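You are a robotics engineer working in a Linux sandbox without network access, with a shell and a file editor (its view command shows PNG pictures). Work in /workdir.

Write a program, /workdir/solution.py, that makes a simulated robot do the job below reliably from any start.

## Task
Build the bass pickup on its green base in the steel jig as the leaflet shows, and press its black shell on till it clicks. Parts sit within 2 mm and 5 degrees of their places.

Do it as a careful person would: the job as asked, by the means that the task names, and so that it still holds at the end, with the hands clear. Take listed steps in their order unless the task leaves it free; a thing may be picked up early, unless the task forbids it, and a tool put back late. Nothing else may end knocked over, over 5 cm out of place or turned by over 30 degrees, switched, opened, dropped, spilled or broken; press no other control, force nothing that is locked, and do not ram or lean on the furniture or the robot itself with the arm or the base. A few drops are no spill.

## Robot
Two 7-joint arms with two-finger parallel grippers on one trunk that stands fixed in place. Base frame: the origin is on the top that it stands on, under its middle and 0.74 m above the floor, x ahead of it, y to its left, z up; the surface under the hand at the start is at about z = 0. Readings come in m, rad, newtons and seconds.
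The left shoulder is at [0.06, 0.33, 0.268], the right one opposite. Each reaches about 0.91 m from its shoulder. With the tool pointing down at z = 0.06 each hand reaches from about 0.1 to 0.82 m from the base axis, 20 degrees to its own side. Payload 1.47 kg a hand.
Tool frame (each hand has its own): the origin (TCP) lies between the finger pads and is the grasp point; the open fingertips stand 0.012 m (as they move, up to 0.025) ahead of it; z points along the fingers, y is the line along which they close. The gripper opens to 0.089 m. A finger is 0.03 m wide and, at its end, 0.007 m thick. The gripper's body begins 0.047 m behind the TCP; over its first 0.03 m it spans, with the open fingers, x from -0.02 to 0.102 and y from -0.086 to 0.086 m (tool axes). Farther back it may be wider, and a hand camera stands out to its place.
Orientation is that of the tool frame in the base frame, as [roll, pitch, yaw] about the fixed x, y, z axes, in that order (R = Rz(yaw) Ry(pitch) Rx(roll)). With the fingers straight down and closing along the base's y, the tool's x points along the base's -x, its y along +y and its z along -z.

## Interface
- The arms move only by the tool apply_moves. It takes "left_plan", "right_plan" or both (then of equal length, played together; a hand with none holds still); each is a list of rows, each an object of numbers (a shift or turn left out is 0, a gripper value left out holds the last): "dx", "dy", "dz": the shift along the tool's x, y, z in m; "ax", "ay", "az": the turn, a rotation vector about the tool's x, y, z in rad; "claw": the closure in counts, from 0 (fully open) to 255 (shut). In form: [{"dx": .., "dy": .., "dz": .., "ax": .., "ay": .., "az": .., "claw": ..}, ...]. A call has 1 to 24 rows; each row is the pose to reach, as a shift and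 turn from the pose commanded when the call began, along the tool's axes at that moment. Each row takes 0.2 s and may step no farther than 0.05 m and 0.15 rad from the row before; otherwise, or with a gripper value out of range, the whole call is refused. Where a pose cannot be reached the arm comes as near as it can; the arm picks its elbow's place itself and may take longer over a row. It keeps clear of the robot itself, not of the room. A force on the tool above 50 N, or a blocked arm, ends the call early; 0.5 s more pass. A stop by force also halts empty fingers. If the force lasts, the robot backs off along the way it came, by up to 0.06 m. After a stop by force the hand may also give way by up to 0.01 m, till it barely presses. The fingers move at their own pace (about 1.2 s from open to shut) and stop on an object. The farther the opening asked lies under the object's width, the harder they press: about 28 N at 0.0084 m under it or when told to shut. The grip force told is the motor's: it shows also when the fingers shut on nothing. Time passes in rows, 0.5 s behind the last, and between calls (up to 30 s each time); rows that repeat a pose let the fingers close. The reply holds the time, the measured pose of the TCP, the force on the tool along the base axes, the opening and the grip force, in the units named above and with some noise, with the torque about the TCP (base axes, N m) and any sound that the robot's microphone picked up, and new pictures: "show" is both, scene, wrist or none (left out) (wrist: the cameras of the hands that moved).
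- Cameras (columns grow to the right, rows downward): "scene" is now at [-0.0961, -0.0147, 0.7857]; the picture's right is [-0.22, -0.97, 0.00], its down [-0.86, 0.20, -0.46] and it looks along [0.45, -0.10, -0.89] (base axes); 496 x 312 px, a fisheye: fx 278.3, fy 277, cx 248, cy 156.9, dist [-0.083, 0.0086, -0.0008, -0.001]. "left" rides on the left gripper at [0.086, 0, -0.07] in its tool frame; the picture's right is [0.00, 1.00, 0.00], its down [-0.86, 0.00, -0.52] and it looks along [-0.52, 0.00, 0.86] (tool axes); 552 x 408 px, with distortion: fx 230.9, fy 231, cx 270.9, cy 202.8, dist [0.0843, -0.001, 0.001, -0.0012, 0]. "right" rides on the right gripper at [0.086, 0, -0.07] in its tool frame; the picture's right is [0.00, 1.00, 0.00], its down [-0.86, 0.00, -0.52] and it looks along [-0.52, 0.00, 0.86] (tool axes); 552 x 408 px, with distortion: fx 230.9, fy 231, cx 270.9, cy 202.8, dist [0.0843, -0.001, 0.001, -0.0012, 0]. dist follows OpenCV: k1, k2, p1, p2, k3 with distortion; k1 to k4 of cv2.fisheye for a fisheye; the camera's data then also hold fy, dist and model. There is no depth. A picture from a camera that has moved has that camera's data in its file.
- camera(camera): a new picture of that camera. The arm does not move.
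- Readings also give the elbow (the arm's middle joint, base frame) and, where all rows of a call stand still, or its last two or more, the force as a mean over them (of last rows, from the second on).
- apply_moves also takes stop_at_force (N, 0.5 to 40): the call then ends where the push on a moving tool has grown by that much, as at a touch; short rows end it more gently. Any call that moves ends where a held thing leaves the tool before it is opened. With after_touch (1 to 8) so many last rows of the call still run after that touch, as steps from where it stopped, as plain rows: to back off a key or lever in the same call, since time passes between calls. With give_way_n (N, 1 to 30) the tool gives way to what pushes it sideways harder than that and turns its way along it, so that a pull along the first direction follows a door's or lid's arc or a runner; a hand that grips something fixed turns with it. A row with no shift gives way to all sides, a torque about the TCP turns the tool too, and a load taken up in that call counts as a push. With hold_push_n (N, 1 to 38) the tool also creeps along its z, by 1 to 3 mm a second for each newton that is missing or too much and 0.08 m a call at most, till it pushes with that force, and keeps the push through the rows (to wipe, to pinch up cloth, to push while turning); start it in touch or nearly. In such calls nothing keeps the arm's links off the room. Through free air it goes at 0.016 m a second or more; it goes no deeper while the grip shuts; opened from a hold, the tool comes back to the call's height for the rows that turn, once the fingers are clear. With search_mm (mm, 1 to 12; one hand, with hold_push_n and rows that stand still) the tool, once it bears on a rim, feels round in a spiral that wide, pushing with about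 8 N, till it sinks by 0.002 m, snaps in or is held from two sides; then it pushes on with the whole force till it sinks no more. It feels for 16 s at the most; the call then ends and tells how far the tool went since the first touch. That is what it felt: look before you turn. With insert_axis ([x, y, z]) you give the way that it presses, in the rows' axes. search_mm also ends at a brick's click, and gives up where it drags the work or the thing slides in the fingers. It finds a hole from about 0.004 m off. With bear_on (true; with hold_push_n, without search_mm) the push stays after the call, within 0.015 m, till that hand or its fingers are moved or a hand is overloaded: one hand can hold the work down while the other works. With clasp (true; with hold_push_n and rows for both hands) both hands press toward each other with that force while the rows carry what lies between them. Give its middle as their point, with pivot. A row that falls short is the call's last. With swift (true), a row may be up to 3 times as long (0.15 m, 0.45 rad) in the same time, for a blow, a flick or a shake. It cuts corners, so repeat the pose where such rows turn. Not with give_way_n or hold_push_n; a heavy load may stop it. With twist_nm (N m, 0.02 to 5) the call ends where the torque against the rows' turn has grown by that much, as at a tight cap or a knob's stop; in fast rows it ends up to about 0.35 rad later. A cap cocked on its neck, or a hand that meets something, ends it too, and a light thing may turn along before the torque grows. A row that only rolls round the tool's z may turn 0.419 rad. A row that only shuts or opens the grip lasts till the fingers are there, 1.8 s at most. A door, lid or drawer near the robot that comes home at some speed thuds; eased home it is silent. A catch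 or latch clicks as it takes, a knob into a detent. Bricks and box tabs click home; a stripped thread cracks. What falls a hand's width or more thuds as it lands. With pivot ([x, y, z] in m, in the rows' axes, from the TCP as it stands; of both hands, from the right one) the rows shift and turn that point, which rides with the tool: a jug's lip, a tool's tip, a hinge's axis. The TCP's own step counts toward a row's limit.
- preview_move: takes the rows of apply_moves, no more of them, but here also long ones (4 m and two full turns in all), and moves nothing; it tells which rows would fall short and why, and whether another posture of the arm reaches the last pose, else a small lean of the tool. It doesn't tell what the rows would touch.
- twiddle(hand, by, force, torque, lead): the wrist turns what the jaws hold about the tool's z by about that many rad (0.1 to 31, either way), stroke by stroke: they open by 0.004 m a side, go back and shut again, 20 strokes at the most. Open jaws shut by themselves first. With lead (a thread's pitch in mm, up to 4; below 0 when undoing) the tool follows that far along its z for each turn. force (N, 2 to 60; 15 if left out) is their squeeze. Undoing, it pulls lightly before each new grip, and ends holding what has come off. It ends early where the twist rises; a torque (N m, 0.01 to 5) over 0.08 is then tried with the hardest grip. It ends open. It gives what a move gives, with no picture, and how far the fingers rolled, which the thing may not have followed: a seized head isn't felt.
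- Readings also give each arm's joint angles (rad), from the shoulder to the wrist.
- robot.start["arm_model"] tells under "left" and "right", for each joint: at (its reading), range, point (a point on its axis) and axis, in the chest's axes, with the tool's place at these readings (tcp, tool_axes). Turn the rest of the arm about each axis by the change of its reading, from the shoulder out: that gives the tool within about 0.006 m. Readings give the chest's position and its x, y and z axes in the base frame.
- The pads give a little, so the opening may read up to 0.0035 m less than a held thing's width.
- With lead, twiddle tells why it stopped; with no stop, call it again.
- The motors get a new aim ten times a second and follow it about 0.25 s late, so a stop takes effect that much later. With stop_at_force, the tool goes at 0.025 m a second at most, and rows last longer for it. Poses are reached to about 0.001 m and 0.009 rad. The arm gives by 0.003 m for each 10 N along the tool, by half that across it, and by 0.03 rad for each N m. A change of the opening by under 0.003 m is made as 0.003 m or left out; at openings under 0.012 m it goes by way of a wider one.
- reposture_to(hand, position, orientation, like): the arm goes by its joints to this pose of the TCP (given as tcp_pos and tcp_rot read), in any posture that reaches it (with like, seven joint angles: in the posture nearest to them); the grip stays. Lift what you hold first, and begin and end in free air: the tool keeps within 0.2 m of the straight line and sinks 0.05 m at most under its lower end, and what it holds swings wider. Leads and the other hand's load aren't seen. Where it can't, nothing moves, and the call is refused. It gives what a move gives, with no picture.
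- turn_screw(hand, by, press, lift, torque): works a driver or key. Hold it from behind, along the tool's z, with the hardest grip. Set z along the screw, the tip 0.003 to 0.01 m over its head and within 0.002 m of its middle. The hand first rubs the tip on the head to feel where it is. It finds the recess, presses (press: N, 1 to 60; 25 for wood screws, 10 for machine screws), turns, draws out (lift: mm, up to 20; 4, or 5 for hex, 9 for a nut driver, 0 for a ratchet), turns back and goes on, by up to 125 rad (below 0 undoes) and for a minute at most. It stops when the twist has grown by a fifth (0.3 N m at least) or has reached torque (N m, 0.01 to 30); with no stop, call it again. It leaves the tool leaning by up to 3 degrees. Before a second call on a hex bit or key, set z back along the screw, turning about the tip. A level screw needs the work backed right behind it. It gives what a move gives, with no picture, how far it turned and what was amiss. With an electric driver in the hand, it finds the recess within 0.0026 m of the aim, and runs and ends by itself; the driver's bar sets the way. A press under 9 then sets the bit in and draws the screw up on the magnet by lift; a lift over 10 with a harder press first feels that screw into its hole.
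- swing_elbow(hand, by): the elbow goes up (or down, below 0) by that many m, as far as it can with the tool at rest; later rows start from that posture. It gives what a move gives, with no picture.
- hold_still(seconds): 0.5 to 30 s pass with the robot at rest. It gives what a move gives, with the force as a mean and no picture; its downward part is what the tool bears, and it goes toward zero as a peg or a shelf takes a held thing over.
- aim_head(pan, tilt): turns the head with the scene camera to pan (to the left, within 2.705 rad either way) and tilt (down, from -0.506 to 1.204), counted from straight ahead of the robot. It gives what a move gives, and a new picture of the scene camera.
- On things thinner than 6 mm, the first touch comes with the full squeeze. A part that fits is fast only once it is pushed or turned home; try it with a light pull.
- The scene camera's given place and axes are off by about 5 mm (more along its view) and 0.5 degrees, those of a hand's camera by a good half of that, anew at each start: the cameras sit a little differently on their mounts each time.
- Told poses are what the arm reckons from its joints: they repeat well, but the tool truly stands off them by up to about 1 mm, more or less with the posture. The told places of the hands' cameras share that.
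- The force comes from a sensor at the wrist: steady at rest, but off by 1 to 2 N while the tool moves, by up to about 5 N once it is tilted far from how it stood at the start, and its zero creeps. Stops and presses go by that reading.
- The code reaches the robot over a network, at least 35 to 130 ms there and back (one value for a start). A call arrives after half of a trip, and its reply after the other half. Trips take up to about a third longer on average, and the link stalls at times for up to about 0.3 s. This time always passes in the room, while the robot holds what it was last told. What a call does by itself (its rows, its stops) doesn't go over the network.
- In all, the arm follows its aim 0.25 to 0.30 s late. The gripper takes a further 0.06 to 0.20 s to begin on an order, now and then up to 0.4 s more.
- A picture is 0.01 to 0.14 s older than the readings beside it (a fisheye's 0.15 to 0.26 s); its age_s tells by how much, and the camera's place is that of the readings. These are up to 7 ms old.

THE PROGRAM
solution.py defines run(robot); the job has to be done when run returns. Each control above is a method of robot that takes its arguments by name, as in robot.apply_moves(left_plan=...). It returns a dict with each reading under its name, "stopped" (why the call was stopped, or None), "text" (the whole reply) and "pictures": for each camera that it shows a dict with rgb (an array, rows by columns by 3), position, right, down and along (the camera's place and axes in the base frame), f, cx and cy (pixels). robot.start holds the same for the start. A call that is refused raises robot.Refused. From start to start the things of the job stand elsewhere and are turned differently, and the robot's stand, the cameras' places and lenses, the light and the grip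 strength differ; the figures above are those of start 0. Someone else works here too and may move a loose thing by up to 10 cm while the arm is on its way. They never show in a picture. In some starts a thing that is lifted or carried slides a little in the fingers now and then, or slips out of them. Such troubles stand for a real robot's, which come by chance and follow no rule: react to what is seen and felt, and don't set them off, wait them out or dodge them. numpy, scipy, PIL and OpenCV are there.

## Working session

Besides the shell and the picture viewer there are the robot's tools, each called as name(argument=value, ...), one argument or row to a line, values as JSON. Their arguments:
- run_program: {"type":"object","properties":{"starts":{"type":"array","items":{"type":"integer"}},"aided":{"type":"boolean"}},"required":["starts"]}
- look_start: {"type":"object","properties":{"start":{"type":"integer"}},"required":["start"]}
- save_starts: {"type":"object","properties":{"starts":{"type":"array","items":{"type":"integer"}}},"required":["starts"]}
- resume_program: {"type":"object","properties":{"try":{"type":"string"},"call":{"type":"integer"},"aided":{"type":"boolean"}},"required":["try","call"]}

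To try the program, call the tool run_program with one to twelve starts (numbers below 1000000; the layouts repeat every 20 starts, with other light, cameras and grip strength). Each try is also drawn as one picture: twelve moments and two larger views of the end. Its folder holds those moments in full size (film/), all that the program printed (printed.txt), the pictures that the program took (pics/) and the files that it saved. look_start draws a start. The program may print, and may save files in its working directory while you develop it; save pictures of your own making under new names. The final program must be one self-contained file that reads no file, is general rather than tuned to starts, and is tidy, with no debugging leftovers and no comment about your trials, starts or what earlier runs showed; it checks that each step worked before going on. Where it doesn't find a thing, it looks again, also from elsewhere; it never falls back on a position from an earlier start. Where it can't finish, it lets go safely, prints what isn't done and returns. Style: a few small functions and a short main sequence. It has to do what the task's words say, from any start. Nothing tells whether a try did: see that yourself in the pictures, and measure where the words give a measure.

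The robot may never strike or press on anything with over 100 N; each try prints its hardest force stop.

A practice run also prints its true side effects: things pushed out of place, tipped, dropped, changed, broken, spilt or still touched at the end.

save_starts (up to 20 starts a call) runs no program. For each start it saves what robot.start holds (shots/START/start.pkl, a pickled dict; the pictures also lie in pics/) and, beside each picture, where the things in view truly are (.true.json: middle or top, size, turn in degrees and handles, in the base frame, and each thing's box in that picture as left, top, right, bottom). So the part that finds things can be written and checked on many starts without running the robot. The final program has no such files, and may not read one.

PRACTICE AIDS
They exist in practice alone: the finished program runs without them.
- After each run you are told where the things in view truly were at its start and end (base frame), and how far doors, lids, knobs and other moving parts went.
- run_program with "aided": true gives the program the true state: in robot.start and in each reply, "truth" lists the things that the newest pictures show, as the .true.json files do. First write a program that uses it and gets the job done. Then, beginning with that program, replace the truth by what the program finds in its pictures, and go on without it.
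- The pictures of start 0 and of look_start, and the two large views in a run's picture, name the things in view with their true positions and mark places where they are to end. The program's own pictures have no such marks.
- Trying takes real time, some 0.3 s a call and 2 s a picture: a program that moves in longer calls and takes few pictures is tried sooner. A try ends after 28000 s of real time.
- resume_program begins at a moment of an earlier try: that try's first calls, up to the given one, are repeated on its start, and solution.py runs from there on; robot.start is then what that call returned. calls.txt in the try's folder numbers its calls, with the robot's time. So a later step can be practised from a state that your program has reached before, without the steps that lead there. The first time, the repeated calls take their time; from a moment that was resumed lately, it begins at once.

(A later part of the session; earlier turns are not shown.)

```bash
cd /workdir; cat src/50_bench.py src/60_grip.py
```

```text
# ---------------------------------------------------------------- finding things

HALF_TURN = np.arange(60) * np.pi / 60
PLATE_TOP = 11.65 * MM
USUAL_LEVELS = ((SHELL, 0), (COIL, 0), (KEEPER, 14 * MM), (FERRITE, 14 * MM), (POLE, 0), (LYING_POLE, 0))


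def find_jig_and_leaflet(robot):
    for pan, tilt in ((0, 1.1), (0.3, 1.0), (-0.3, 1.0), (0, 0.9), (0.6, 1.15), (-0.6, 1.15)):
        chart = Chart([View(robot.aim_head(pan=pan, tilt=tilt)["pictures"]["scene"])], (0.05, -0.5), (0.75, 0.5), 3 * MM)
        jigs = chart.search(JIG.outline, 0, HALF_TURN - np.pi)
        leaflets = chart.search(leaflet_outline(), 0, np.radians(np.arange(-20, 21)))
        note("scene", [hits[0][0] for hits in (jigs, leaflets) if hits])
        if jigs and leaflets and jigs[0][0] > JIG.least and leaflets[0][0] > 0.4:
            return jigs[0][1], leaflets[0][1]
    raise DeadEnd("the jig and its leaflet were not found")


class Bench:
    """Both hands, and what is known of the things on the table."""

    def __init__(self, robot):
        self.robot = robot
        self.hands = right, left = Hand(robot, "right"), Hand(robot, "left")
        right.other, left.other = left, right
        self.fixed, self.things, self.tries = [], [], []
        self.jig = self.room = self.low = self.high = self.last_loss = None

    def get_bearings(self):
        jig, leaflet = find_jig_and_leaflet(self.robot)
        self.lay_out(jig, leaflet)
        views = self.calibrate(self.hands[0])
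        self.lay_out(self.hands[0].jig, shifted(leaflet, (self.hands[0].jig - jig)[:3, 3] * [1, 1, 0]))
        views += self.sweep(self.hands[0]) + self.calibrate(self.hands[1]) + self.sweep(self.hands[1])
        self.things = self.census(Chart(views, self.low, self.high))
        note("stock", [(t.kind.name[:4], t.pose, t.score) for t in self.things])

    def lay_out(self, jig, leaflet):
        x, y = jig[:2, 3]
        self.jig, self.last_loss, self.fixed = jig, jig[:3, 3], [Thing(JIG, jig)]
        self.room = Room(y - 0.57, [leaflet, frame([x + 0.18, y + 0.58, 0])])
        self.low, self.high = np.array([0.03, y - 0.52]), np.array([x + 0.4, y + 0.5])
        for hand in self.hands:
            hand.room = self.room

    def park(self, hand):
        spot = downward([0.42, -0.36, 0.36], 1.2) if hand.side == "right" else downward([0.2, 0.6, 0.3], -0.5)
        if np.linalg.norm((hand.pose - spot)[:3, 3]) > 0.01:
            hand.travel(spot)

    def overlook(self, hand, turned=0.0, back=0.0):
        """A picture of the jig from close above."""
        yaw = heading(self.jig) + (hand.sense + 1) * np.pi / 2 + turned
        hand.travel(downward(carry(frame(self.jig[:3, 3], yaw), [-back, 0, 0.08]), yaw))
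        hand.grip(FULL_OPENING)
        return hand.look()

    def calibrate(self, hand):
        """Learn from all round the jig where it stands for this hand and how the camera sits."""
        self.park(hand.other)
        views = []
        for quarters, back in ((2, 0.04), (1, 0.01), (0, 0.04), (0, 0)):
            with contextlib.suppress(Trouble):
                views.append(self.overlook(hand, -hand.sense * quarters * np.pi / 2, back))
        chart = Chart(views, self.jig[:2, 3] - 0.12, self.jig[:2, 3] + 0.12)
        for _, guess in chart.search(JIG.outline, 0, heading(self.jig) + np.radians([-3, 0, 3]))[:3]:
            spread, mount_spread = [.005, .005, .0001, .002, .002, .05], [.003] * 3 + [.006] * 3
            jig, met, _ = fit(JIG.outline, views, guess, spread, mount_spread, (9, 6, 4, 2, 1.5))
            if met > 0.4:
                height = hand.touch(carry(jig, [-0.061 * hand.sense, 0, PLATE_TOP]), heading(jig) + np.pi / 2)
                note("  plate", height * 1000, hand.force)
                hand.rise()
                jig = shifted(jig, (height if abs(height) < 2 * MM else 0) * UP)
                hand.jig, met, hand.mount = fit(JIG.outline, views, jig, spread, mount_spread, (9, 6, 4, 2, 1.5, 1.5))
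                note("jig", hand.side, len(views), hand.jig, met, hand.mount * 1000)
                return [View(view.lens, hand.mount, FULL_OPENING) for view in views]
        raise DeadEnd(f"the {hand.side} hand's camera did not find the jig")

    def sweep(self, hand):
        """Pictures of this hand's side of the table."""
        x, y = self.jig[:2, 3]
        spots = [(0.16, 0.1), (0.18, 0.29), (x + 0.16, 0.29), (x + 0.15, 0.08)]
        return [view for along, out in spots for view in hand.peer((along, y - hand.sense * out), 0.22, lean=0.35)]

    def census(self, chart, levels=()):
        """The loose things on a chart, at their usual levels and at these; a board, stand or tray is kept as fixed."""
        for kind in (BOARD, STAND, TRAY):
            for score, pose in chart.search(kind.outline, 0, HALF_TURN)[:1]:
                if score > max([kind.least] + [thing.score for thing in self.fixed if thing.kind is kind]):
                    self.fixed = [thing for thing in self.fixed if thing.kind is not kind] + [Thing(kind, pose, score)]
        hits = [Thing(kind, pose, score) for kind, z in dict.fromkeys([*USUAL_LEVELS, *levels])
                for score, pose in chart.search(kind.outline, z, [0] if kind is POLE else HALF_TURN) if score > kind.least]
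        found = []
        for thing in sorted(hits, key=lambda hit: (hit.kind.small, 0.1 * (hit.kind is POLE) - hit.score
                                                   - 0.1 * any(map(hit.matches, self.things)) * (not hit.kind.small))):
            if self.may_lie_at(thing.pose[:3, 3]) and not any(map(thing.overlaps, found)):
                found.append(thing)
        return found

    def may_lie_at(self, spot):
        """Whether a loose part may have its foot there: on the table, the board or the stand."""
        under = [thing for thing in self.fixed if thing.distance(spot, level=True) < MM]
        level = max([0] + [thing.kind.size[2] for thing in under])
        known = any(thing.kind is BOARD for thing in self.fixed)
        return (self.on_table(spot) and all(thing.kind not in (JIG, TRAY) for thing in under)
                and (abs(spot[2] - level) < 7 * MM or not known))

    def on_table(self, spot):
        feet = [np.linalg.norm((spot - hand.chain.shoulder)[:2]) for hand in self.hands]
        return self.room.distance(spot) > 0.005 and min(feet) > 0.08 and spot[1] < self.jig[1, 3] + 0.44

    def revise(self, views, spot, radius, levels):
        """Put what the views show round a spot in place of what was thought to lie there."""
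        found = self.census(Chart(views, spot[:2] - radius - 0.05, spot[:2] + radius + 0.05), levels)
        found = [new for new in found if np.linalg.norm((new.pose[:3, 3] - spot)[:2]) < radius
                 and not (new.kind.small and any(new.overlaps(old) for old in self.things if not old.kind.small))]
        self.things = found + [old for old in self.things if not any(new.overlaps(old) for new in found)]
        return found

    def look_round(self, hand, spot, kinds):
        """Look for things round a spot, and for those of these kinds wherever they may have fallen."""
        hand.rise()
        found = self.revise(hand.peer(spot, 0.2, lean=0.35), spot, 0.14, list(itertools.product(kinds, (0, 11 * MM))))
        note("round", [(t.kind.name[:4], t.pose, t.score) for t in found])

    def tour(self, kinds):
        """Look all over the table, from the last loss outward, and then again from other places."""
        for shift in (0, 0.085):
            x, y = np.meshgrid(*(np.arange(low + 0.06 + shift, high, 0.17) for low, high in zip(self.low, self.high)))
            spots = filter(self.on_table, np.c_[x.ravel(), y.ravel(), 0 * x.ravel()])
            for spot in sorted(spots, key=lambda spot: np.linalg.norm(spot - self.last_loss)):
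                hand = self.hands[int(spot[1] > 0)]
                self.park(hand.other)
                yield self.look_round(hand, spot, kinds)

    def candidates(self, kinds):
        """Things of these kinds, the plainest first and each twice at most; when none is left, more are sought."""
        offered = []
        for _ in itertools.chain([None], self.tour(kinds)):
            while things := [thing for thing in self.things if thing.kind in kinds and sum(map(thing.matches, offered)) < 2]:
                offered.append(max(things, key=lambda thing: thing.score - 0.2 * len(self.tried_on(thing))))
                yield offered[-1]

    def tried_on(self, thing):
        """The hands and grips that have been tried on a thing where it lies now."""
        return [(hand, grip) for other, hand, grip in self.tries if thing.matches(other)]

    def others(self, thing):
        return [other for other in self.fixed + self.things if other is not thing]

    def forget(self, thing):
        self.things = [other for other in self.things if other is not thing]

    def free_spots(self, near):
        """Spots on the table with room round them, the near ones first."""
        x, y = np.meshgrid(np.arange(0.16, 0.5, 0.025), self.jig[1, 3] + np.arange(-0.35, 0.3, 0.025))
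        spots = np.c_[x.ravel(), y.ravel(), 0 * x.ravel()]
        gaps = [thing.distance(spots, level=True) for thing in self.fixed + self.things]
        gaps += [np.linalg.norm((spots - hand.chain.shoulder)[:, :2], axis=1) - 0.14 for hand in self.hands]
        room = np.minimum(np.min(gaps + [self.room.distance(spots) - 0.04], 0), 0.09)
        return spots[np.argsort(0.1 * np.linalg.norm(spots - near, axis=1) - room)]


# ---------------------------------------------------------------- picking up

PLAY = 0.012
STEEP = 1.2  # leaning this far, the hand can take a lying pole piece so as to set it on its end


class Grip(collections.namedtuple("Grip", "turned offset lean shallow")):
    """A way to hold a thing: turned from its length, offset from its middle, leaning, and by a share less deep."""

    def width(self, kind):
        return kind.size[1] if kind is POLE else np.abs([np.sin(self.turned), np.cos(self.turned)]) @ kind.size[:2]

    def opening(self, kind):
        return self.width(kind) + PLAY * (1 - self.shallow)

    def pose(self, thing):
        kind, tool = thing.kind, downward([0, 0, 0], heading(thing.pose) + self.turned, self.lean)
        contact = [-0.008 * np.sign(self.lean), 0, tip_reach(self.width(kind))]
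        top = carry(thing.pose, turn(self.turned * UP) @ [self.offset, 0, kind.size[2]])
        depth = kind.depth * (1 - self.shallow) - 0.007 * abs(np.sin(self.lean))
        return shifted(tool, top - depth * UP - carry(tool, contact))


def grips(kind):
    """The ways to hold a thing of this kind, and what each costs."""
    turns = [(0, 0), (np.pi, 0)]
    if kind.small:
        holds = [(0, 0, 0), (.005, 0, .5), (-.005, 0, .5), (.009, 0, 1), (-.009, 0, 1), (.014, 0, 3), (-.014, 0, 3),
                 (0, -.3, 3), (0, .3, 3), (0, .6, 5)]
    else:
        holds = [(share * kind.size[0], lean, 5 * abs(share) + 8 * abs(lean))
                 for share in (0, .12, -.12, .24, -.24, .35, -.35) for lean in (0, -.25, .25, .5, .7)]
    if kind is POLE:
        turns = [(turned, 0) for turned in np.arange(0, 2 * np.pi, np.pi / 12)]
    elif kind is LYING_POLE:
        turns += [(turned + askew, 8) for turned, _ in turns for askew in (-0.5, 0.5, np.pi / 2)]
        yield from ((Grip(turned, 0, STEEP, 0), -6) for turned in (0, np.pi))
    for (turned, a), (offset, lean, b), (shallow, c) in itertools.product(turns, holds, ((0, 0), (.3, 5), (.5, 9))):
        yield Grip(turned, offset, lean, shallow), a + b + c


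def ranked_grips(bench, hands, thing):
    """Hands and grips for a thing, first those that keep well clear of all else and have not been tried on it."""
    others = [other for other in bench.others(thing) if other.distance(thing.middle(), level=True) < 0.15]
    tried, queue = bench.tried_on(thing), []
    for grip, cost in grips(thing.kind):
        points = carry(grip.pose(thing), np.r_[finger_points(grip.opening(thing.kind)), BODY])
        gap = min([1] + [other.distance(points).min() for other in others])
        for hand in hands if gap > -1.5 * MM else ():
            again = sum(1 + 2 * (grip.turned == old.turned) + 2 * (grip == old) for user, old in tried if user is hand)
            queue.append((cost + again + 400 * max(0.008 - gap, 0) + 4000 * max(MM - gap, 0) + 0.3, len(queue), False, hand, grip))
    heapq.heapify(queue)
    while queue:
        cost, number, weighed, hand, grip = heapq.heappop(queue)
        if weighed:
            yield hand, grip
            continue
        pose = grip.pose(thing)
        for effort in hand.options(shifted(pose, CLEAR * UP), grip.opening(thing.kind), pose)[1][:1]:
            reach = np.linalg.norm(pose[:2, 3] - hand.chain.shoulder[:2])
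            heapq.heappush(queue, (cost - 0.3 + effort + 3 * abs(reach - 0.35), number, True, hand, grip))


def held(hand, thing, grip):
    """The thing in the tool's frame, squared up between the pads."""
    local = Thing(thing.kind, np.linalg.inv(hand.pose) @ thing.pose)
    up, across = unit(local.pose[:3, 2] * [1, 0, 1]), np.array([0, -1, 0])
    axes = np.c_[np.cross(across, up), across, up]
    if thing.kind is LYING_POLE and hand.opening > 14 * MM:
        axes = axes @ turn(np.pi / 2 * UP)
    load = Thing(thing.kind, frame(local.middle() * [1, 0, 1] - up * thing.kind.size[2] / 2, axes=axes))
    return Thing(POLE, load.pose @ ON_END) if grip.lean == STEEP else load
```

```bash
cd /workdir; cat src/65_pick.py src/68_watch.py src/70_build.py
```

```text
def close_in(bench, kinds):
    """Go to a thing of these kinds and see it from above; gives the hand, the thing and the view."""
    for thing in bench.candidates(kinds):
        spot = thing.pose[:3, 3]
        for hand, grip in itertools.islice(ranked_grips(bench, bench.hands, thing), 1):
            bench.park(hand.other)
            views = (hand.peer(spot, 0.15, [heading(thing.pose) + grip.turned])
                     or hand.peer(spot, 0.15) or hand.peer(spot, 0.22, lean=0.35))
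            for new in filter(thing.matches, bench.revise(views, spot, 0.06, [(thing.kind, spot[2])])):
                return hand, new, views
            print(f"the {thing.kind.name} is no longer at {spot.round(3)}")
            bench.forget(thing)
            bench.look_round(hand, spot, kinds)
    raise DeadEnd(f"no {kinds[0].name} was found within reach")


def hover(bench, hand, thing):
    """Bring the open fingers close over a thing; gives the grip that they are set for."""
    for _, grip in itertools.islice(ranked_grips(bench, [hand], thing), 6):
        note("pick", thing.kind.name, hand.side, thing.pose, thing.score, np.degrees(grip.turned), grip.shallow, grip.offset * 1000, grip.lean)
        bench.tries.append((copy.copy(thing), hand, grip))
        pose = grip.pose(thing)
        hand.rise()
        hand.grip(grip.opening(thing.kind))
        with contextlib.suppress(Trouble):
            hand.travel(shifted(pose, CLEAR * UP), pose)
            hand.move(shifted(pose, 0.022 * UP), pace=0.005, stop_at_force=4)
            return grip
    raise Trouble(f"the {hand.side} hand cannot get at the {thing.kind.name}")


def locate(bench, thing, views):
    """Fit a thing to the views, lying flat or else, if others bear it, higher, lower or tilted; tells if it is there."""
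    def trial(pose, spread):
        pose, met, _ = fit(kind.outline, views, pose, np.array(spread))
        return min(met, fit(kind.outline, views[-1:], pose, np.array(spread) / 4, reaches=(2,))[1]), pose

    kind, turning = thing.kind, .0001 if thing.kind is POLE else .05
    trials = [trial(thing.pose, [.003, .003, .00005 if kind in (FERRITE, LYING_POLE) else .001, .002, .002, turning])]
    if trials[0][0] < 0.5 and any(map(thing.overlaps, bench.others(thing))):
        sight = views[0].camera[:3, 3] - thing.middle()
        rolls, pitches = (0, -.25, .25)[:1 + 2 * (kind in (COIL, SHELL))], (0, -.15, .15, -.33, .33)[:1 if kind.small else 5]
        for rise, roll, pitch in itertools.product(np.arange(-12, 13, 4) * MM, rolls, pitches):
            start = stepped(shifted(thing.pose, rise * sight / sight[2]), np.r_[0, 0, 0, roll, pitch, 0])
            if Thing(kind, start).corners()[:, 2].min() > -4 * MM:
                met, pose = trial(start, [.003, .003, .002, .1 * (len(rolls) > 1), .1 * (len(pitches) > 1), turning])
                trials.append((met - 0.12, pose))
    met, thing.pose = max(trials, key=lambda result: result[0])
    note("  fit", thing.pose, met, len(trials), true=(kind, thing.pose))
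    return met > 0.15


def aim_at(bench, hand, thing, views):
    """Hover over a thing that the views show and find just how it lies; gives the grip."""
    for _ in range(2):
        grip, guess = hover(bench, hand, thing), thing.pose
        if not locate(bench, thing, views + [hand.look()]):
            raise Trouble(f"the {thing.kind.name} is no longer under the hand")
        if abs(thing.pose[2, 3] - guess[2, 3]) < 3 * MM and abs(tilt(thing.pose) - tilt(guess)) < 0.1:
            break
    return grip


def take(hand, thing, grip, deeper=0.0):
    """Lower the fingers round a thing, shut them and lift it."""
    pose = grip.pose(thing)
    hand.move(shifted(pose, 0.018 * UP))
    hand.move(shifted(pose, -deeper * UP), pace=0.004, stop_at_force=4)
    hand.look()
    note("  down", (hand.pose - pose)[:3, 3] * 1000, hand.force, bool(hand.reply["stopped"]))
    if (hand.pose - pose)[2, 3] > deeper + min(thing.kind.depth * (1 - grip.shallow) - MM, 5 * MM):
        raise Trouble(f"the fingers met something beside the {thing.kind.name}")
    hand.grip(0)
    hand.load = held(hand, thing, grip)
    hand.rise()


def resting_place(bench, hand):
    """The load as it would lie on a free part of the table, fit to be taken up again, and the tool's pose for that."""
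    points = np.r_[finger_points(hand.opening + PLAY), BODY]
    yaws = heading(hand.pose @ hand.load.pose) + np.radians([0, 45, -45, 90, -90, 135, -135, 180])
    for spot, yaw in itertools.product(bench.free_spots(hand.pose[:3, 3])[:80:4], yaws):
        rest = Thing(hand.load.kind, frame(spot, yaw))
        pose = rest.pose @ np.linalg.inv(hand.load.pose)
        costs = hand.options(shifted(pose, CLEAR * UP), hand.opening, pose)[1]
        gap = min(other.distance(np.r_[carry(pose, points), rest.corners()]).min() for other in bench.others(rest))
        if len(costs) and costs[0] < 3 and gap > 0.01:
            if any(rest.kind is not LYING_POLE or grip.lean == STEEP for _, grip in itertools.islice(ranked_grips(bench, [hand], rest), 1)):
                return rest, pose
    raise Trouble(f"there is no room to put the {hand.load.kind.name} down")


def put_down(bench, hand):
    """Set the held thing on a free part of the table."""
    for _ in range(4):
        hand.rise()
        rest, pose = resting_place(bench, hand)
        with contextlib.suppress(Trouble):
            hand.travel(shifted(pose, (CLEAR + 0.01) * UP), pose)
            hand.move(shifted(pose, -8 * MM * UP), pace=3 * MM, stop_at_force=3)
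            note("  put", rest.pose, (hand.pose - pose)[:3, 3] * 1000, hand.force, hand.opening * 1000)
            if carry(hand.pose, hand.extremes())[:, 2].min() < 8 * MM:
                hand.release(PLAY)
                bench.last_loss = rest.pose[:3, 3]
                return bench.things.append(rest)
        bench.fixed.append(Thing(OBSTACLE, rest.pose))
    raise Trouble(f"the {hand.load.kind.name} could not be put down")


def pick(bench, kinds):
    """Take up a thing of the first of these kinds, setting it straight first if need be; gives the hand that holds it."""
    for _ in range(5):
        hand, thing, views = close_in(bench, kinds)
        bench.forget(thing)
        bench.last_loss = thing.pose[:3, 3]
        take(hand, thing, aim_at(bench, hand, thing, views))
        if thing.kind is kinds[0] and tilt(thing.pose) < 0.06 and abs(hand.opening - thing.kind.size[1]) < 1.5 * MM:
            return hand
        put_down(bench, hand)
    raise Trouble(f"the {kinds[0].name} does not come to lie straight")


def clear_away(bench, stray):
    """Take a part that has fallen on the jig off it."""
    for hand, _ in itertools.islice(ranked_grips(bench, bench.hands, stray), 1):
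        bench.park(hand.other)
        take(hand, stray, hover(bench, hand, stray), deeper=2 * MM)
        return put_down(bench, hand)
    raise Trouble(f"no hand can get at the {stray.kind.name} on the jig")


# ---------------------------------------------------------------- watching the jig

STATIONS = ((0, 0.04), (-np.pi / 2, 0.01), (-np.pi, 0.04))  # the right hand's turn and its step back from the jig's middle
CHANGED = np.array([0.15, 0.06, 0.06], np.float32)  # changes of the tones that tell of another thing


def difference(before, now, jig):
    """A view like the later one whose only tone is how surely each pixel has changed since the earlier."""
    marks = carry(jig, list(itertools.product((-.06, .06), (-.04, .04), [.02])))
    warp = cv2.getPerspectiveTransform(*(view.project(marks).astype(np.float32) for view in (before, now)))
    old = cv2.warpPerspective(before.tones, warp, now.rgb.shape[1::-1], borderValue=[np.nan] * 3)
    new, near = now.tones - np.nanmedian(now.tones - old, (0, 1)), np.ones((3, 3))
    excess = np.maximum(new - cv2.dilate(old, near), cv2.erode(old, near) - new) / CHANGED
    view = copy.copy(now)
    view.tones = cv2.GaussianBlur(np.clip(excess.max(-1) - 0.4, 0, 1), (0, 0), 1)
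    return view


class Watch:
    """Tells what has come onto the jig since its pictures were last kept."""

    def __init__(self, bench):
        self.bench, self.hand = bench, bench.hands[0]
        self.kept, self.views, self.changes = {}, {}, []

    def look(self):
        self.bench.park(self.hand.other)
        self.views = {}
        for station in STATIONS:
            with contextlib.suppress(Trouble):
                self.views[station] = self.bench.overlook(self.hand, *station)
        if not self.views:
            raise DeadEnd("the jig cannot be seen")
        self.changes = [difference(self.kept[at], view, self.hand.jig) for at, view in self.views.items() if at in self.kept]

    def keep(self):
        self.kept = self.views

    def changed(self, points):
        """For each view and each row of points: the share of them at which it has changed."""
        shares = np.array([view.sample(view.project(points)) for view in self.changes])
        return np.where(np.isnan(shares), 0.3, shares).mean(-1)

    def shows(self, thing):
        """How surely a thing's top has come to be where it is said to be."""
        top = np.array(list(itertools.product(np.linspace(-.3, .3, 9), np.linspace(-.3, .3, 5), [1]))) * thing.kind.size
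        return self.changed(carry(thing.pose, top)[None]).mean()

    def rate(self, kind, trials):
        """How much of the change a part would explain at each of these places and turns, from 1 down."""
        along = np.linspace(-.46, .46, 4 if kind.small else 12)
        inside = np.array(list(itertools.product(along, (-.36, 0, .36), (-.36, .36)))) * kind.size
        axes = Rotation.from_euler("xyz", trials[:, 3:]).as_matrix()
        points = inside @ axes.mT + trials[:, None, :3]
        sights = [unit(view.camera[:3, 3] - trials[:, :3]) for view in self.changes]
        faces = kind.size.prod() / kind.size
        areas = np.array([np.abs(np.einsum("nab,na->nb", axes, sight)) @ faces for sight in sights]) / faces[2]
        solids = [thing for thing in self.bench.fixed if thing.overlaps(self.bench.fixed[0])]
        sunk = np.min([thing.distance(points) for thing in solids] + [points[..., 2]], 0) < -0.5 * MM
        return (areas * (self.changed(points) - 0.3)).mean(0) - 0.7 * sunk.mean(1)

    def stray(self, kind):
        """A part of this kind that has come to lie anyhow on the jig, if there is one."""
        kind, jig, chance = LYING_POLE if kind is POLE else kind, self.hand.jig, np.random.default_rng(0)
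        ranges = np.array([.06, .09, .022, 0 if kind.size[1] < 0.02 else 0.6, np.pi / 2 if kind.small else 0.6, np.pi / 2])
        middle = np.r_[jig[:2, 3], 0.034, 0, 0, 0]
        trials = middle + chance.uniform(-1, 1, (5000, 6)) * ranges
        for spread in np.geomspace(0.2, 0.02, 12):
            scores = self.rate(kind, trials)
            best = trials[np.argsort(-scores)[:60]]
            steps = chance.normal(0, spread, (1000, 6)) * np.where(ranges > 0, [.04, .04, .03, 1, 1.5, 2], 0)
            trials = np.r_[best, np.clip(chance.choice(best, 1000) + steps, middle - ranges * [1, 1, 1, 1, 1, 9], middle + ranges * [1, 1, 1, 1, 1, 9])]
        pose = frame(best[0, :3], axes=Rotation.from_euler("xyz", best[0, 3:]).as_matrix()) @ frame(-UP * kind.size[2] / 2)
        stray = Thing(kind, pose, scores.max())
        if kind.small and tilt(pose) > 1.1:
            stray = Thing(POLE, frame(stray.middle() - UP * POLE.size[2] / 2), stray.score)
        note("  stray", stray.kind.name, stray.pose, stray.score, true=(stray.kind, stray.pose))
        return stray if stray.score > 0.2 and stray.overlaps(self.bench.fixed[0]) else None


# ---------------------------------------------------------------- building

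class Step:
    """A part's place on the base, the height at which it meets its guide, and that of what is under the fingers; in mm."""

    def __init__(self, kind, place, rim, floor):
        self.kind, self.place, self.rim, self.floor = kind, np.array(place) * MM, rim * MM, floor * MM


STEPS = [Step(KEEPER, (0, -12, 14.5), 17.5, 17.5), Step(KEEPER, (0, 12, 14.5), 17.5, 17.5),
         Step(FERRITE, (0, 0, 14.5), 17.5, 21.5),
         Step(COIL, (0, -12, 21.5), 34, 21.5), Step(COIL, (0, 12, 21.5), 34, 21.5),
         *(Step(POLE, (x, y, 21.5), 33.5, 33.5) for x in (-28.5, -9.5, 9.5, 28.5) for y in (-12, 12)),
         Step(SHELL, (0, 0, 14.5), 38, 14.5)]
SHELL_SPAN = 0.038  # at this opening the fingertips bear on the shell beside its holes


class Work:
    """The pickup so far, and how its base lies in the jig."""

    def __init__(self):
        self.done, self.play = [], np.eye(4)

    def left(self):
        return [step for step in STEPS if step not in self.done]

    def floor(self, step):
        """The height of what is under the fingers as they put a part in."""
        return step.floor + COIL.size[2] * (step.kind is COIL and self.done[-1].kind is COIL)

    def outline(self):
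        outline = base_outline(bare=not self.done)
        for step in STEPS:
            if step.kind is COIL:
                outline.join(*(COIL.outline, step.place) if step in self.done else [pins_outline(step.place[1] / MM)])
        return outline

    def measure(self, hand, views):
        base, met, _ = fit(self.outline(), views, hand.jig @ self.play, [.001, .001, .0001, .0001, .0001, .01], reaches=(4, 2, 1.5))
        note("  base", np.linalg.inv(hand.jig) @ base, met, true=(JIG, base))
        if met > 0.25:
            self.play = np.linalg.inv(hand.jig) @ base

    def seated(self, hand, step):
        """The step's part where it belongs, as this hand reckons and facing the way that it works."""
        return Thing(step.kind, hand.jig @ self.play @ frame(step.place, (hand.sense + 1) * np.pi / 2))


def measure_load(hand, view):
    load = hand.load
    pose, met, _ = fit(load.kind.over_base, [view], hand.pose @ load.pose, [.002, .0002, .001, .002, .03, .005])
    note("  load", np.linalg.inv(hand.pose @ load.pose) @ pose, met, true=(load.kind, hand.pose @ load.pose))
    if met > 0.35:
        load.pose = np.linalg.inv(hand.pose) @ pose


def insert(hand, work, step):
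    """Carry the held part over its place, lower it in and let go."""
    def tool(height):
        return shifted(work.seated(hand, step).pose @ np.linalg.inv(hand.load.pose), (height - step.place[2]) * UP)

    def foot():
        return (np.linalg.inv(hand.jig) @ hand.pose @ hand.load.pose)[2, 3]

    hand.travel(tool(CLEAR), tool(step.place[2]))
    view = hand.look()
    measure_load(hand, view)
    view.hide(Thing(step.kind, hand.pose @ hand.load.pose).corners(MM))
    work.measure(hand, [view])
    above = step.rim + 2.5 * MM
    hand.move(shifted(tool(above), (hand.aim - hand.pose)[:3, 3] / 2), pace=0.005, stop_at_force=4)
    for _ in range(4):
        hand.look()
        miss = (tool(above) - hand.pose)[:3, 3] * [1, 1, 0]
        note("  miss", miss * 1000, true=(step.kind, work.seated(hand, step).pose))
        if np.abs(miss).max() < 0.55 * MM:
            break
        hand.move(shifted(hand.aim, 0.8 * miss))
    tips = carry(np.linalg.inv(hand.load.pose), finger_points(hand.opening))[:, 2].min()
    lowest = max(step.place[2], work.floor(step) - tips)
    hand.move(shifted(hand.aim, (lowest - 3 * MM - foot()) * UP), pace=1.5 * MM, stop_at_force=4)
    note("  in", foot() * 1000, lowest * 1000, hand.force, bool(hand.reply["stopped"]))
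    if foot() > lowest + 1.5 * MM:
        hand.move(hand.aim, rest=2, hold_push_n=8, search_mm=3)
        hand.aim = hand.pose
        note("  search", foot() * 1000, (hand.pose - tool(above))[:2, 3] * 1000, hand.force, (hand.reply["stopped"] or "")[:60])
    if foot() > lowest + max(2.5 * MM, (step.rim - lowest) / 2):
        raise Trouble(f"the {step.kind.name} does not go in")
    hand.release(7 * MM)


def feel(hand, part, force=4):
    """How far above its place the top of a part is felt."""
    top = carry(part.pose, part.kind.size[2] * UP)
    height = hand.touch(top, heading(part.pose), SHELL_SPAN * (part.kind is SHELL), force)
    note("  touch", height * 1000, force, hand.clicked)
    return height


def accept(bench, watch, work, kind):
    """See and feel whether a new part of this kind is in a seat, and rub it in if it nearly is."""
    hand, leeway = watch.hand, 2.5 * MM if kind is SHELL else 0.8 * MM
    for size in (3, 5, 2, 7, 0):
        watch.look()
        step = max((step for step in work.left() if step.kind is kind), key=lambda step: watch.shows(work.seated(hand, step)))
        part = work.seated(hand, step)
        note("  shows", STEPS.index(step), watch.shows(part), true=(kind, part.pose))
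        if watch.shows(part) < 0.5:
            return False
        height = feel(hand, part)
        if leeway < height < 5 * MM and size:
            hand.wiggle(size * MM)
        hand.rise()
        if -2 * MM < height <= leeway:
            work.done.append(step)
            bench.fixed.append(part)
            work.measure(hand, list(watch.views.values()))
            watch.keep()
            return True
        if not leeway < height < 5 * MM:
            break
    return False


def let_go(bench):
    """Set down what the working hand still holds, on a free spot or else where it is, and lift the hand clear."""
    hand = min(bench.hands, key=lambda hand: hand.pose[2, 3])
    with contextlib.suppress(Trouble, Slip):
        if hand.load:
            put_down(bench, hand)
    with contextlib.suppress(Slip):
        if hand.load:
            hand.move(shifted(hand.aim, -hand.pose[2, 3] * UP), pace=0.005, stop_at_force=3)
    bench.last_loss = hand.pose[:3, 3] * [1, 1, 0]
    hand.release(PLAY)


def add_part(bench, watch, work):
    """Put the next part in; whatever goes wrong, see what became of it and go on from there."""
    step, stray = work.left()[0], None
    kinds = (POLE, LYING_POLE) if step.kind is POLE else (step.kind,)
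    note("STEP", STEPS.index(step), step.kind.name, state=(bench, work))
    for _ in range(12):
        try:
            if stray:
                clear_away(bench, stray)
            else:
                insert(pick(bench, kinds), work, step)
        except (Trouble, Slip) as trouble:
            print(trouble)
            let_go(bench)
            note("  lost", look=bench, kind=step.kind)
        if accept(bench, watch, work, step.kind):
            return
        stray = watch.stray(step.kind)
        if not stray:
            hand = bench.hands[int(bench.last_loss[1] > 0)]
            bench.park(hand.other)
            bench.look_round(hand, bench.last_loss, kinds)
    raise DeadEnd(f"the {step.kind.name} could not be put in")


def press_shell(bench, work):
    """Press the shell down till it has clicked and stays down."""
    hand = bench.hands[0]
    shell = work.seated(hand, STEPS[-1])
    for force in (24, 30, 36):
        feel(hand, shell, force)
        hand.rise()
        height = feel(hand, shell)
        hand.rise()
        if height < (0.9 * MM if hand.clicked or hand.other.clicked else 0.4 * MM):
            return
    raise DeadEnd("the shell did not click")


def run(robot):
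    bench, work = Bench(robot), Work()
    watch = Watch(bench)
    try:
        bench.get_bearings()
        watch.look()
        watch.keep()
        while work.left():
            add_part(bench, watch, work)
        press_shell(bench, work)
    except (DeadEnd, Trouble, Slip) as trouble:
        print(f"{trouble}; not done:", *(step.kind.name + "," for step in work.left()), "pressing the shell home")
        let_go(bench)
    for hand in bench.hands if bench.room else ():
        with contextlib.suppress(Trouble):
            bench.park(hand)
```

```bash
cd /workdir; cat dev/log.py dev/torture.py dev/sum.py dev/lib.py dev/see.py; ls runs | tail -5; ls runs/024* | head -30
```

```text
import pickle, sys, time
LOG = open("log.txt", "w"); TRUTH = {"now": [], "n": 0, "seen": set()}
NAMES = {"jig": "pickup base", "keeper bar": "keeper", "ferrite bar": "ferrite", "coil": "coil", "pole piece": "pole p", "shell": "shell"}
def fmt(v):
    if isinstance(v, np.ndarray) and v.shape == (4, 4):
        e = np.degrees(Rotation.from_matrix(v[:3, :3]).as_euler("xyz"))
        return "<%.1f %.1f %.1f|%.1f %.1f %.1f>" % (*(v[:3, 3] * 1000), *e)
    if isinstance(v, np.ndarray): return "[" + " ".join("%.1f" % x for x in v.ravel()) + "]"
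    if isinstance(v, (float, np.floating)): return "%.2f" % v
    if isinstance(v, (list, tuple)): return "(" + " ".join(fmt(x) for x in v) + ")"
    return str(v).replace("\n", " / ")
KINDS = {k.name: k for k in list(globals().values()) if isinstance(k, Kind)}
def save_state(bench, work):
    pack = lambda things: [(t.kind.name, t.pose, t.score) for t in things]
    pickle.dump(dict(hands=[(h.jig, h.mount, h.bias) for h in bench.hands], fixed=pack(bench.fixed), things=pack(bench.things), jig=bench.jig,
                     leaflet=bench.room.leaflets[0], done=[STEPS.index(s) for s in work.done], play=work.play), open("state_%d.pkl" % TRUTH["n"], "wb"))
def load_state(robot, path):
    S = pickle.load(open(path, "rb")); bench, work = Bench(robot), Work()
    for h, (jig, mount, bias) in zip(bench.hands, S["hands"]):
        h.jig, h.mount, h.bias = jig, mount, bias; h.read(robot.start); h.aim = h.pose
    bench.lay_out(S["jig"], S["leaflet"])
    bench.fixed, bench.things = ([Thing(KINDS[k], p, s) for k, p, s in S[n]] for n in ("fixed", "things"))
    work.done, work.play = [STEPS[i] for i in S["done"]], S["play"]
    return bench, work
def note(*a, true=None, look=None, kind=None, state=None):
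    if state: save_state(*state)
    s = " ".join(fmt(v) for v in a)
    if true is not None:
        T = [t for t in TRUTH["now"] if NAMES.get(true[0].name, "pole p") in t["name"]]
        if T:
            t = min(T, key=lambda t: np.linalg.norm(np.array(t["centre"][:2]) - true[1][:2, 3]))
            d = true[1][:3, :3].T @ (np.r_[t["centre"][:2], t["foot_top_z"][0]] - true[1][:3, 3]) * 1000
            s += " TRUE %s yaw %.0f tilt %s" % (fmt(d), (t["yaw"] - np.degrees(heading(true[1])) + 90) % 180 - 90, t.get("tilt"))
    if look is not None:
        seen = {}
        for c in ("left", "right", "scene"):
            look.robot.camera(camera=c)
            for t in TRUTH["now"]:
                if NAMES.get(kind.name, "pole p") in t["name"]: seen[tuple(t["centre"])] = t
        s += " " + str([(t["centre"], t["foot_top_z"][0], t["yaw"], t["tilt"]) for t in seen.values() if t["tilt"] > 1 or not kind.small or tuple(t["centre"]) not in TRUTH["seen"] and abs(t["centre"][2] - 0.03) > 0.0015])
    print("%d %s" % (TRUTH["n"], s), file=LOG, flush=True)
_print = print
def print(*a, **k):
    _print(*a, **k)
    if "file" not in k: _print("%d !!" % TRUTH["n"], *a, file=LOG, flush=True)
_run = run
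def run(robot):
    PICS = []
    def wrap(name):
        f = getattr(robot, name)
        def g(**k):
            r = f(**k)
            TRUTH["n"] += 1
            if r.get("pictures"):
                TRUTH["now"] = r.get("truth", [])
                if TRUTH["n"] < 60: TRUTH["seen"] |= {tuple(t["centre"]) for t in TRUTH["now"]}
                PICS.append((TRUTH["n"], {c: {a: b for a, b in p.items() if a != "rgb"} for c, p in r["pictures"].items()}, TRUTH["now"]))
            for l in r["text"].split("\n"):
                if "heard" in l: note("  HEARD", name, l)
            return r
        setattr(robot, name, g)
    for name in ("camera", "aim_head", "apply_moves", "reposture_to", "hold_still"): wrap(name)
    try: _run(robot)
    finally:
        pickle.dump(PICS, open("truth.pkl", "wb")); _print("calls", TRUTH["n"], "pics", len(PICS), "cpu", round(time.process_time()))
_insert = insert
RNG = np.random.default_rng(int(abs(hash(str(__import__("os").getpid())))) % 100000)
DROPS = collections.Counter()
CHANCE = {"keeper bar": 1, "ferrite bar": 1, "coil": 1, "pole piece": 0.45, "shell": 1}
def insert(hand, work, step):
    DROPS[step] += 1
    if DROPS[step] == 1 and RNG.random() < CHANCE[step.kind.name]:
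        s = RNG.choice([0.1, 0.5, 1])
        off = frame(RNG.uniform(-1, 1, 3) * [.05, .04, 0] * s, RNG.uniform(-.7, .7) * s)
        pose = shifted(work.seated(hand, step).pose @ off @ np.linalg.inv(hand.load.pose), (CLEAR - step.place[2]) * UP)
        hand.travel(pose)
        note("DROP", off)
        hand.load = None
        hand.grip(hand.opening + 0.02)
        raise Slip("dropped on purpose")
    _insert(hand, work, step)
import sys,glob,re
# compact digest of runs
for d in sorted(glob.glob('/workdir/runs/%s*'%sys.argv[1]),key=lambda d:int(d.split('start')[-1])):
    try: L=open(d+'/log.txt').read().split('\n')
    except OSError: print(d,'no log'); continue
    out=[]; step=None; ev=[]
    for l in L:
        w=l.split()
        if len(w)<2: continue
        k=w[1]
        if k=='STEP': step=w[2]; out.append('\n' if step in('5',) else '|'); out.append(step+':')
        elif k=='touch': out.append('t%.1f%s'%(float(w[2]),'*' if w[-1]=='True' else ''))
        elif k=='shows': out.append('v%.1f'%float(w[3]))
        elif k=='press': out.append('p%.1f%s'%(float(w[2]),'*' if w[3]=='True' else ''))
        elif k=='search': out.append('S%.1f'%float(w[2]))
        elif k=='in' and float(w[2])-float(w[3])>1.5: out.append('in+%.1f'%(float(w[2])-float(w[3])))
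        elif k=='placed': out.append('m'+l.split('> ')[1].split()[0][1:])
        elif k=='load' and float(l.split('> ')[1].split()[0])<0.4: out.append('LOAD'+l.split('> ')[1].split()[0])
        elif k=='stray' and float(l.split('> ')[1].split()[0])>0.1 or k in('!!','opening','put','DROP') and 'on purpose' not in l or k=='HEARD' and 'snap' not in l: ev.append('   [%s] %s'%(step,l[:int(sys.argv[2]) if len(sys.argv)>2 else 200]))
    print(d.split('/')[-1],' '.join(out).replace(': ',':').replace('\n ','\n   ')); 
    if ev: print('\n'.join(ev[:int(sys.argv[3]) if len(sys.argv)>3 else 14]))
import sys,glob,pickle,json
sys.path.insert(0,'/workdir/dev')
import cam
from cam import load
import numpy as np, cv2
np.set_printoptions(precision=3,suppress=True,linewidth=170)
def note(*a,**k): pass
for f in sorted(glob.glob('/workdir/src/*.py')): exec(compile(open(f).read(),f,'exec'))
def overlay(view, outline, pose, S=4, pad=25, reach=1.5, gam=0.7):
    P=np.linalg.inv(view.camera)@pose
    pts,e,n,st=find_edges(view,outline,P,reach); at=view.pixels(carry(P,pts))
    if not len(at): return np.zeros((10,10,3),np.uint8)
    x0,y0=np.maximum(at.min(0)-pad,0).astype(int); x1,y1=np.minimum(at.max(0)+pad,view.rgb.shape[1::-1]).astype(int)
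    im=cv2.resize((255*(view.rgb[y0:y1,x0:x1]/255.)**gam).astype(np.uint8),None,fx=S,fy=S,interpolation=cv2.INTER_CUBIC)
    for a,b,s in zip(at,e,st):
        cv2.circle(im,tuple(np.round(((a-[x0,y0])+.5)*S-.5).astype(int)),1,(255,0,0) if s>0.2 else (0,0,255),-1)
    return im[::-1,::-1].copy()
def tile(ims,out,cols=3):
    H=max(i.shape[0] for i in ims); W=max(i.shape[1] for i in ims)
    ims=[cv2.copyMakeBorder(np.ascontiguousarray(i),0,H-i.shape[0],0,W-i.shape[1],cv2.BORDER_CONSTANT) for i in ims]
    while len(ims)%cols: ims.append(ims[0]*0)
    cv2.imwrite(out,np.vstack([np.hstack(ims[i:i+cols]) for i in range(0,len(ims),cols)])[...,::-1])
def topv(view,pose,hx,hy,z,res,gam=0.7):
    X,Y=np.meshgrid(np.arange(-hx,hx,res),np.arange(hy,-hy,-res))
    uv=view.project(carry(pose,np.stack([X,Y,0*X+z],-1)*MM)).astype(np.float32)
    return (255*(cv2.remap(view.rgb,uv[...,0],uv[...,1],cv2.INTER_CUBIC)/255.)**gam).astype(np.uint8)
def show(p): return np.r_[p[:3,3]*1000,np.degrees(Rotation.from_matrix(p[:3,:3]).as_euler('xyz'))].round(2)
def dataset(path):
    D=pickle.load(open(path,'rb'))
    D['views']=[View(p,D[h]['mount'],0.089) for h in ('left','right') for p in D[h]['survey']]
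    D['calviews']=[View(p,D[h]['mount'],0.089) for h in ('left','right') for p in D[h]['cal']]
    D['jig']=D['left']['jig']; return D
def near_truth(D,name,pose):
    T=[t for t in D['truth'] if name in t['name']]
    if not T: return 999,0
    t=min(T,key=lambda t:np.linalg.norm(t['centre'][:2]-pose[:2,3]))
    return np.linalg.norm(t['centre'][:2]-pose[:2,3])*1000, (np.degrees(heading(pose))-t['yaw']+90)%180-90
def runpics(run):
    d=glob.glob('/workdir/runs/%s*'%run)[0]; P=pickle.load(open(d+'/truth.pkl','rb'))
    F=[f for f in sorted(glob.glob(d+'/pics/*.png'),key=lambda f:int(f.split('/')[-1].split('_')[0])) if '/000_' not in f]
    assert len(F)==len(P),(len(F),len(P))
    out={}
    for f,(n,pics,T) in zip(F,P):
        (c,p),=pics.items(); out[n]=dict(p,rgb=cv2.imread(f)[...,::-1].copy(),truth=T,cam=c,file=f)
    return out
def mounts(run):
    d=glob.glob('/workdir/runs/%s*'%run)[0]; M={}
    for l in open(d+'/log.txt'):
        if ' jig ' in l and '[' in l and l.split()[1]=='jig':
            M[l.split()[2]]=np.array(l.split('[')[1].split(']')[0].split(),float)/1000
    return M
def pic(p,S=1,gam=0.75,box=None):
    im=p['rgb'][::-1,::-1] if p['cam']!='scene' else p['rgb']
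    if box: im=im[box[1]:box[3],box[0]:box[2]]
    return cv2.resize((255*(im/255.)**gam).astype(np.uint8),None,fx=S,fy=S,interpolation=cv2.INTER_CUBIC)
from lib import *
# see.py run cols scale box|- calls...
P=runpics(sys.argv[1]); box=None if sys.argv[4]=='-' else list(map(int,sys.argv[4].split(',')))
ims=[]
for n in sys.argv[5:]:
    k=min(P,key=lambda k:abs(k-int(n))); im=np.ascontiguousarray(pic(P[k],float(sys.argv[3]),box=box)); cv2.putText(im,str(k),(5,18),0,0.6,(255,255,0),2); ims.append(im)
tile(ims,'/workdir/tmp/a.png',int(sys.argv[2]))
023_start8
023_start9
024_start4
024_start5
024_start6
runs/024_start4:
calls.txt
film
film.png
log.txt
pics
printed.txt
solution.py
state_140.pkl
state_58.pkl
truth.pkl

runs/024_start5:
calls.txt
film
film.png
log.txt
pics
printed.txt
solution.py
state_142.pkl
state_56.pkl
state_563.pkl
truth.pkl

runs/024_start6:
calls.txt
film
film.png
log.txt
```

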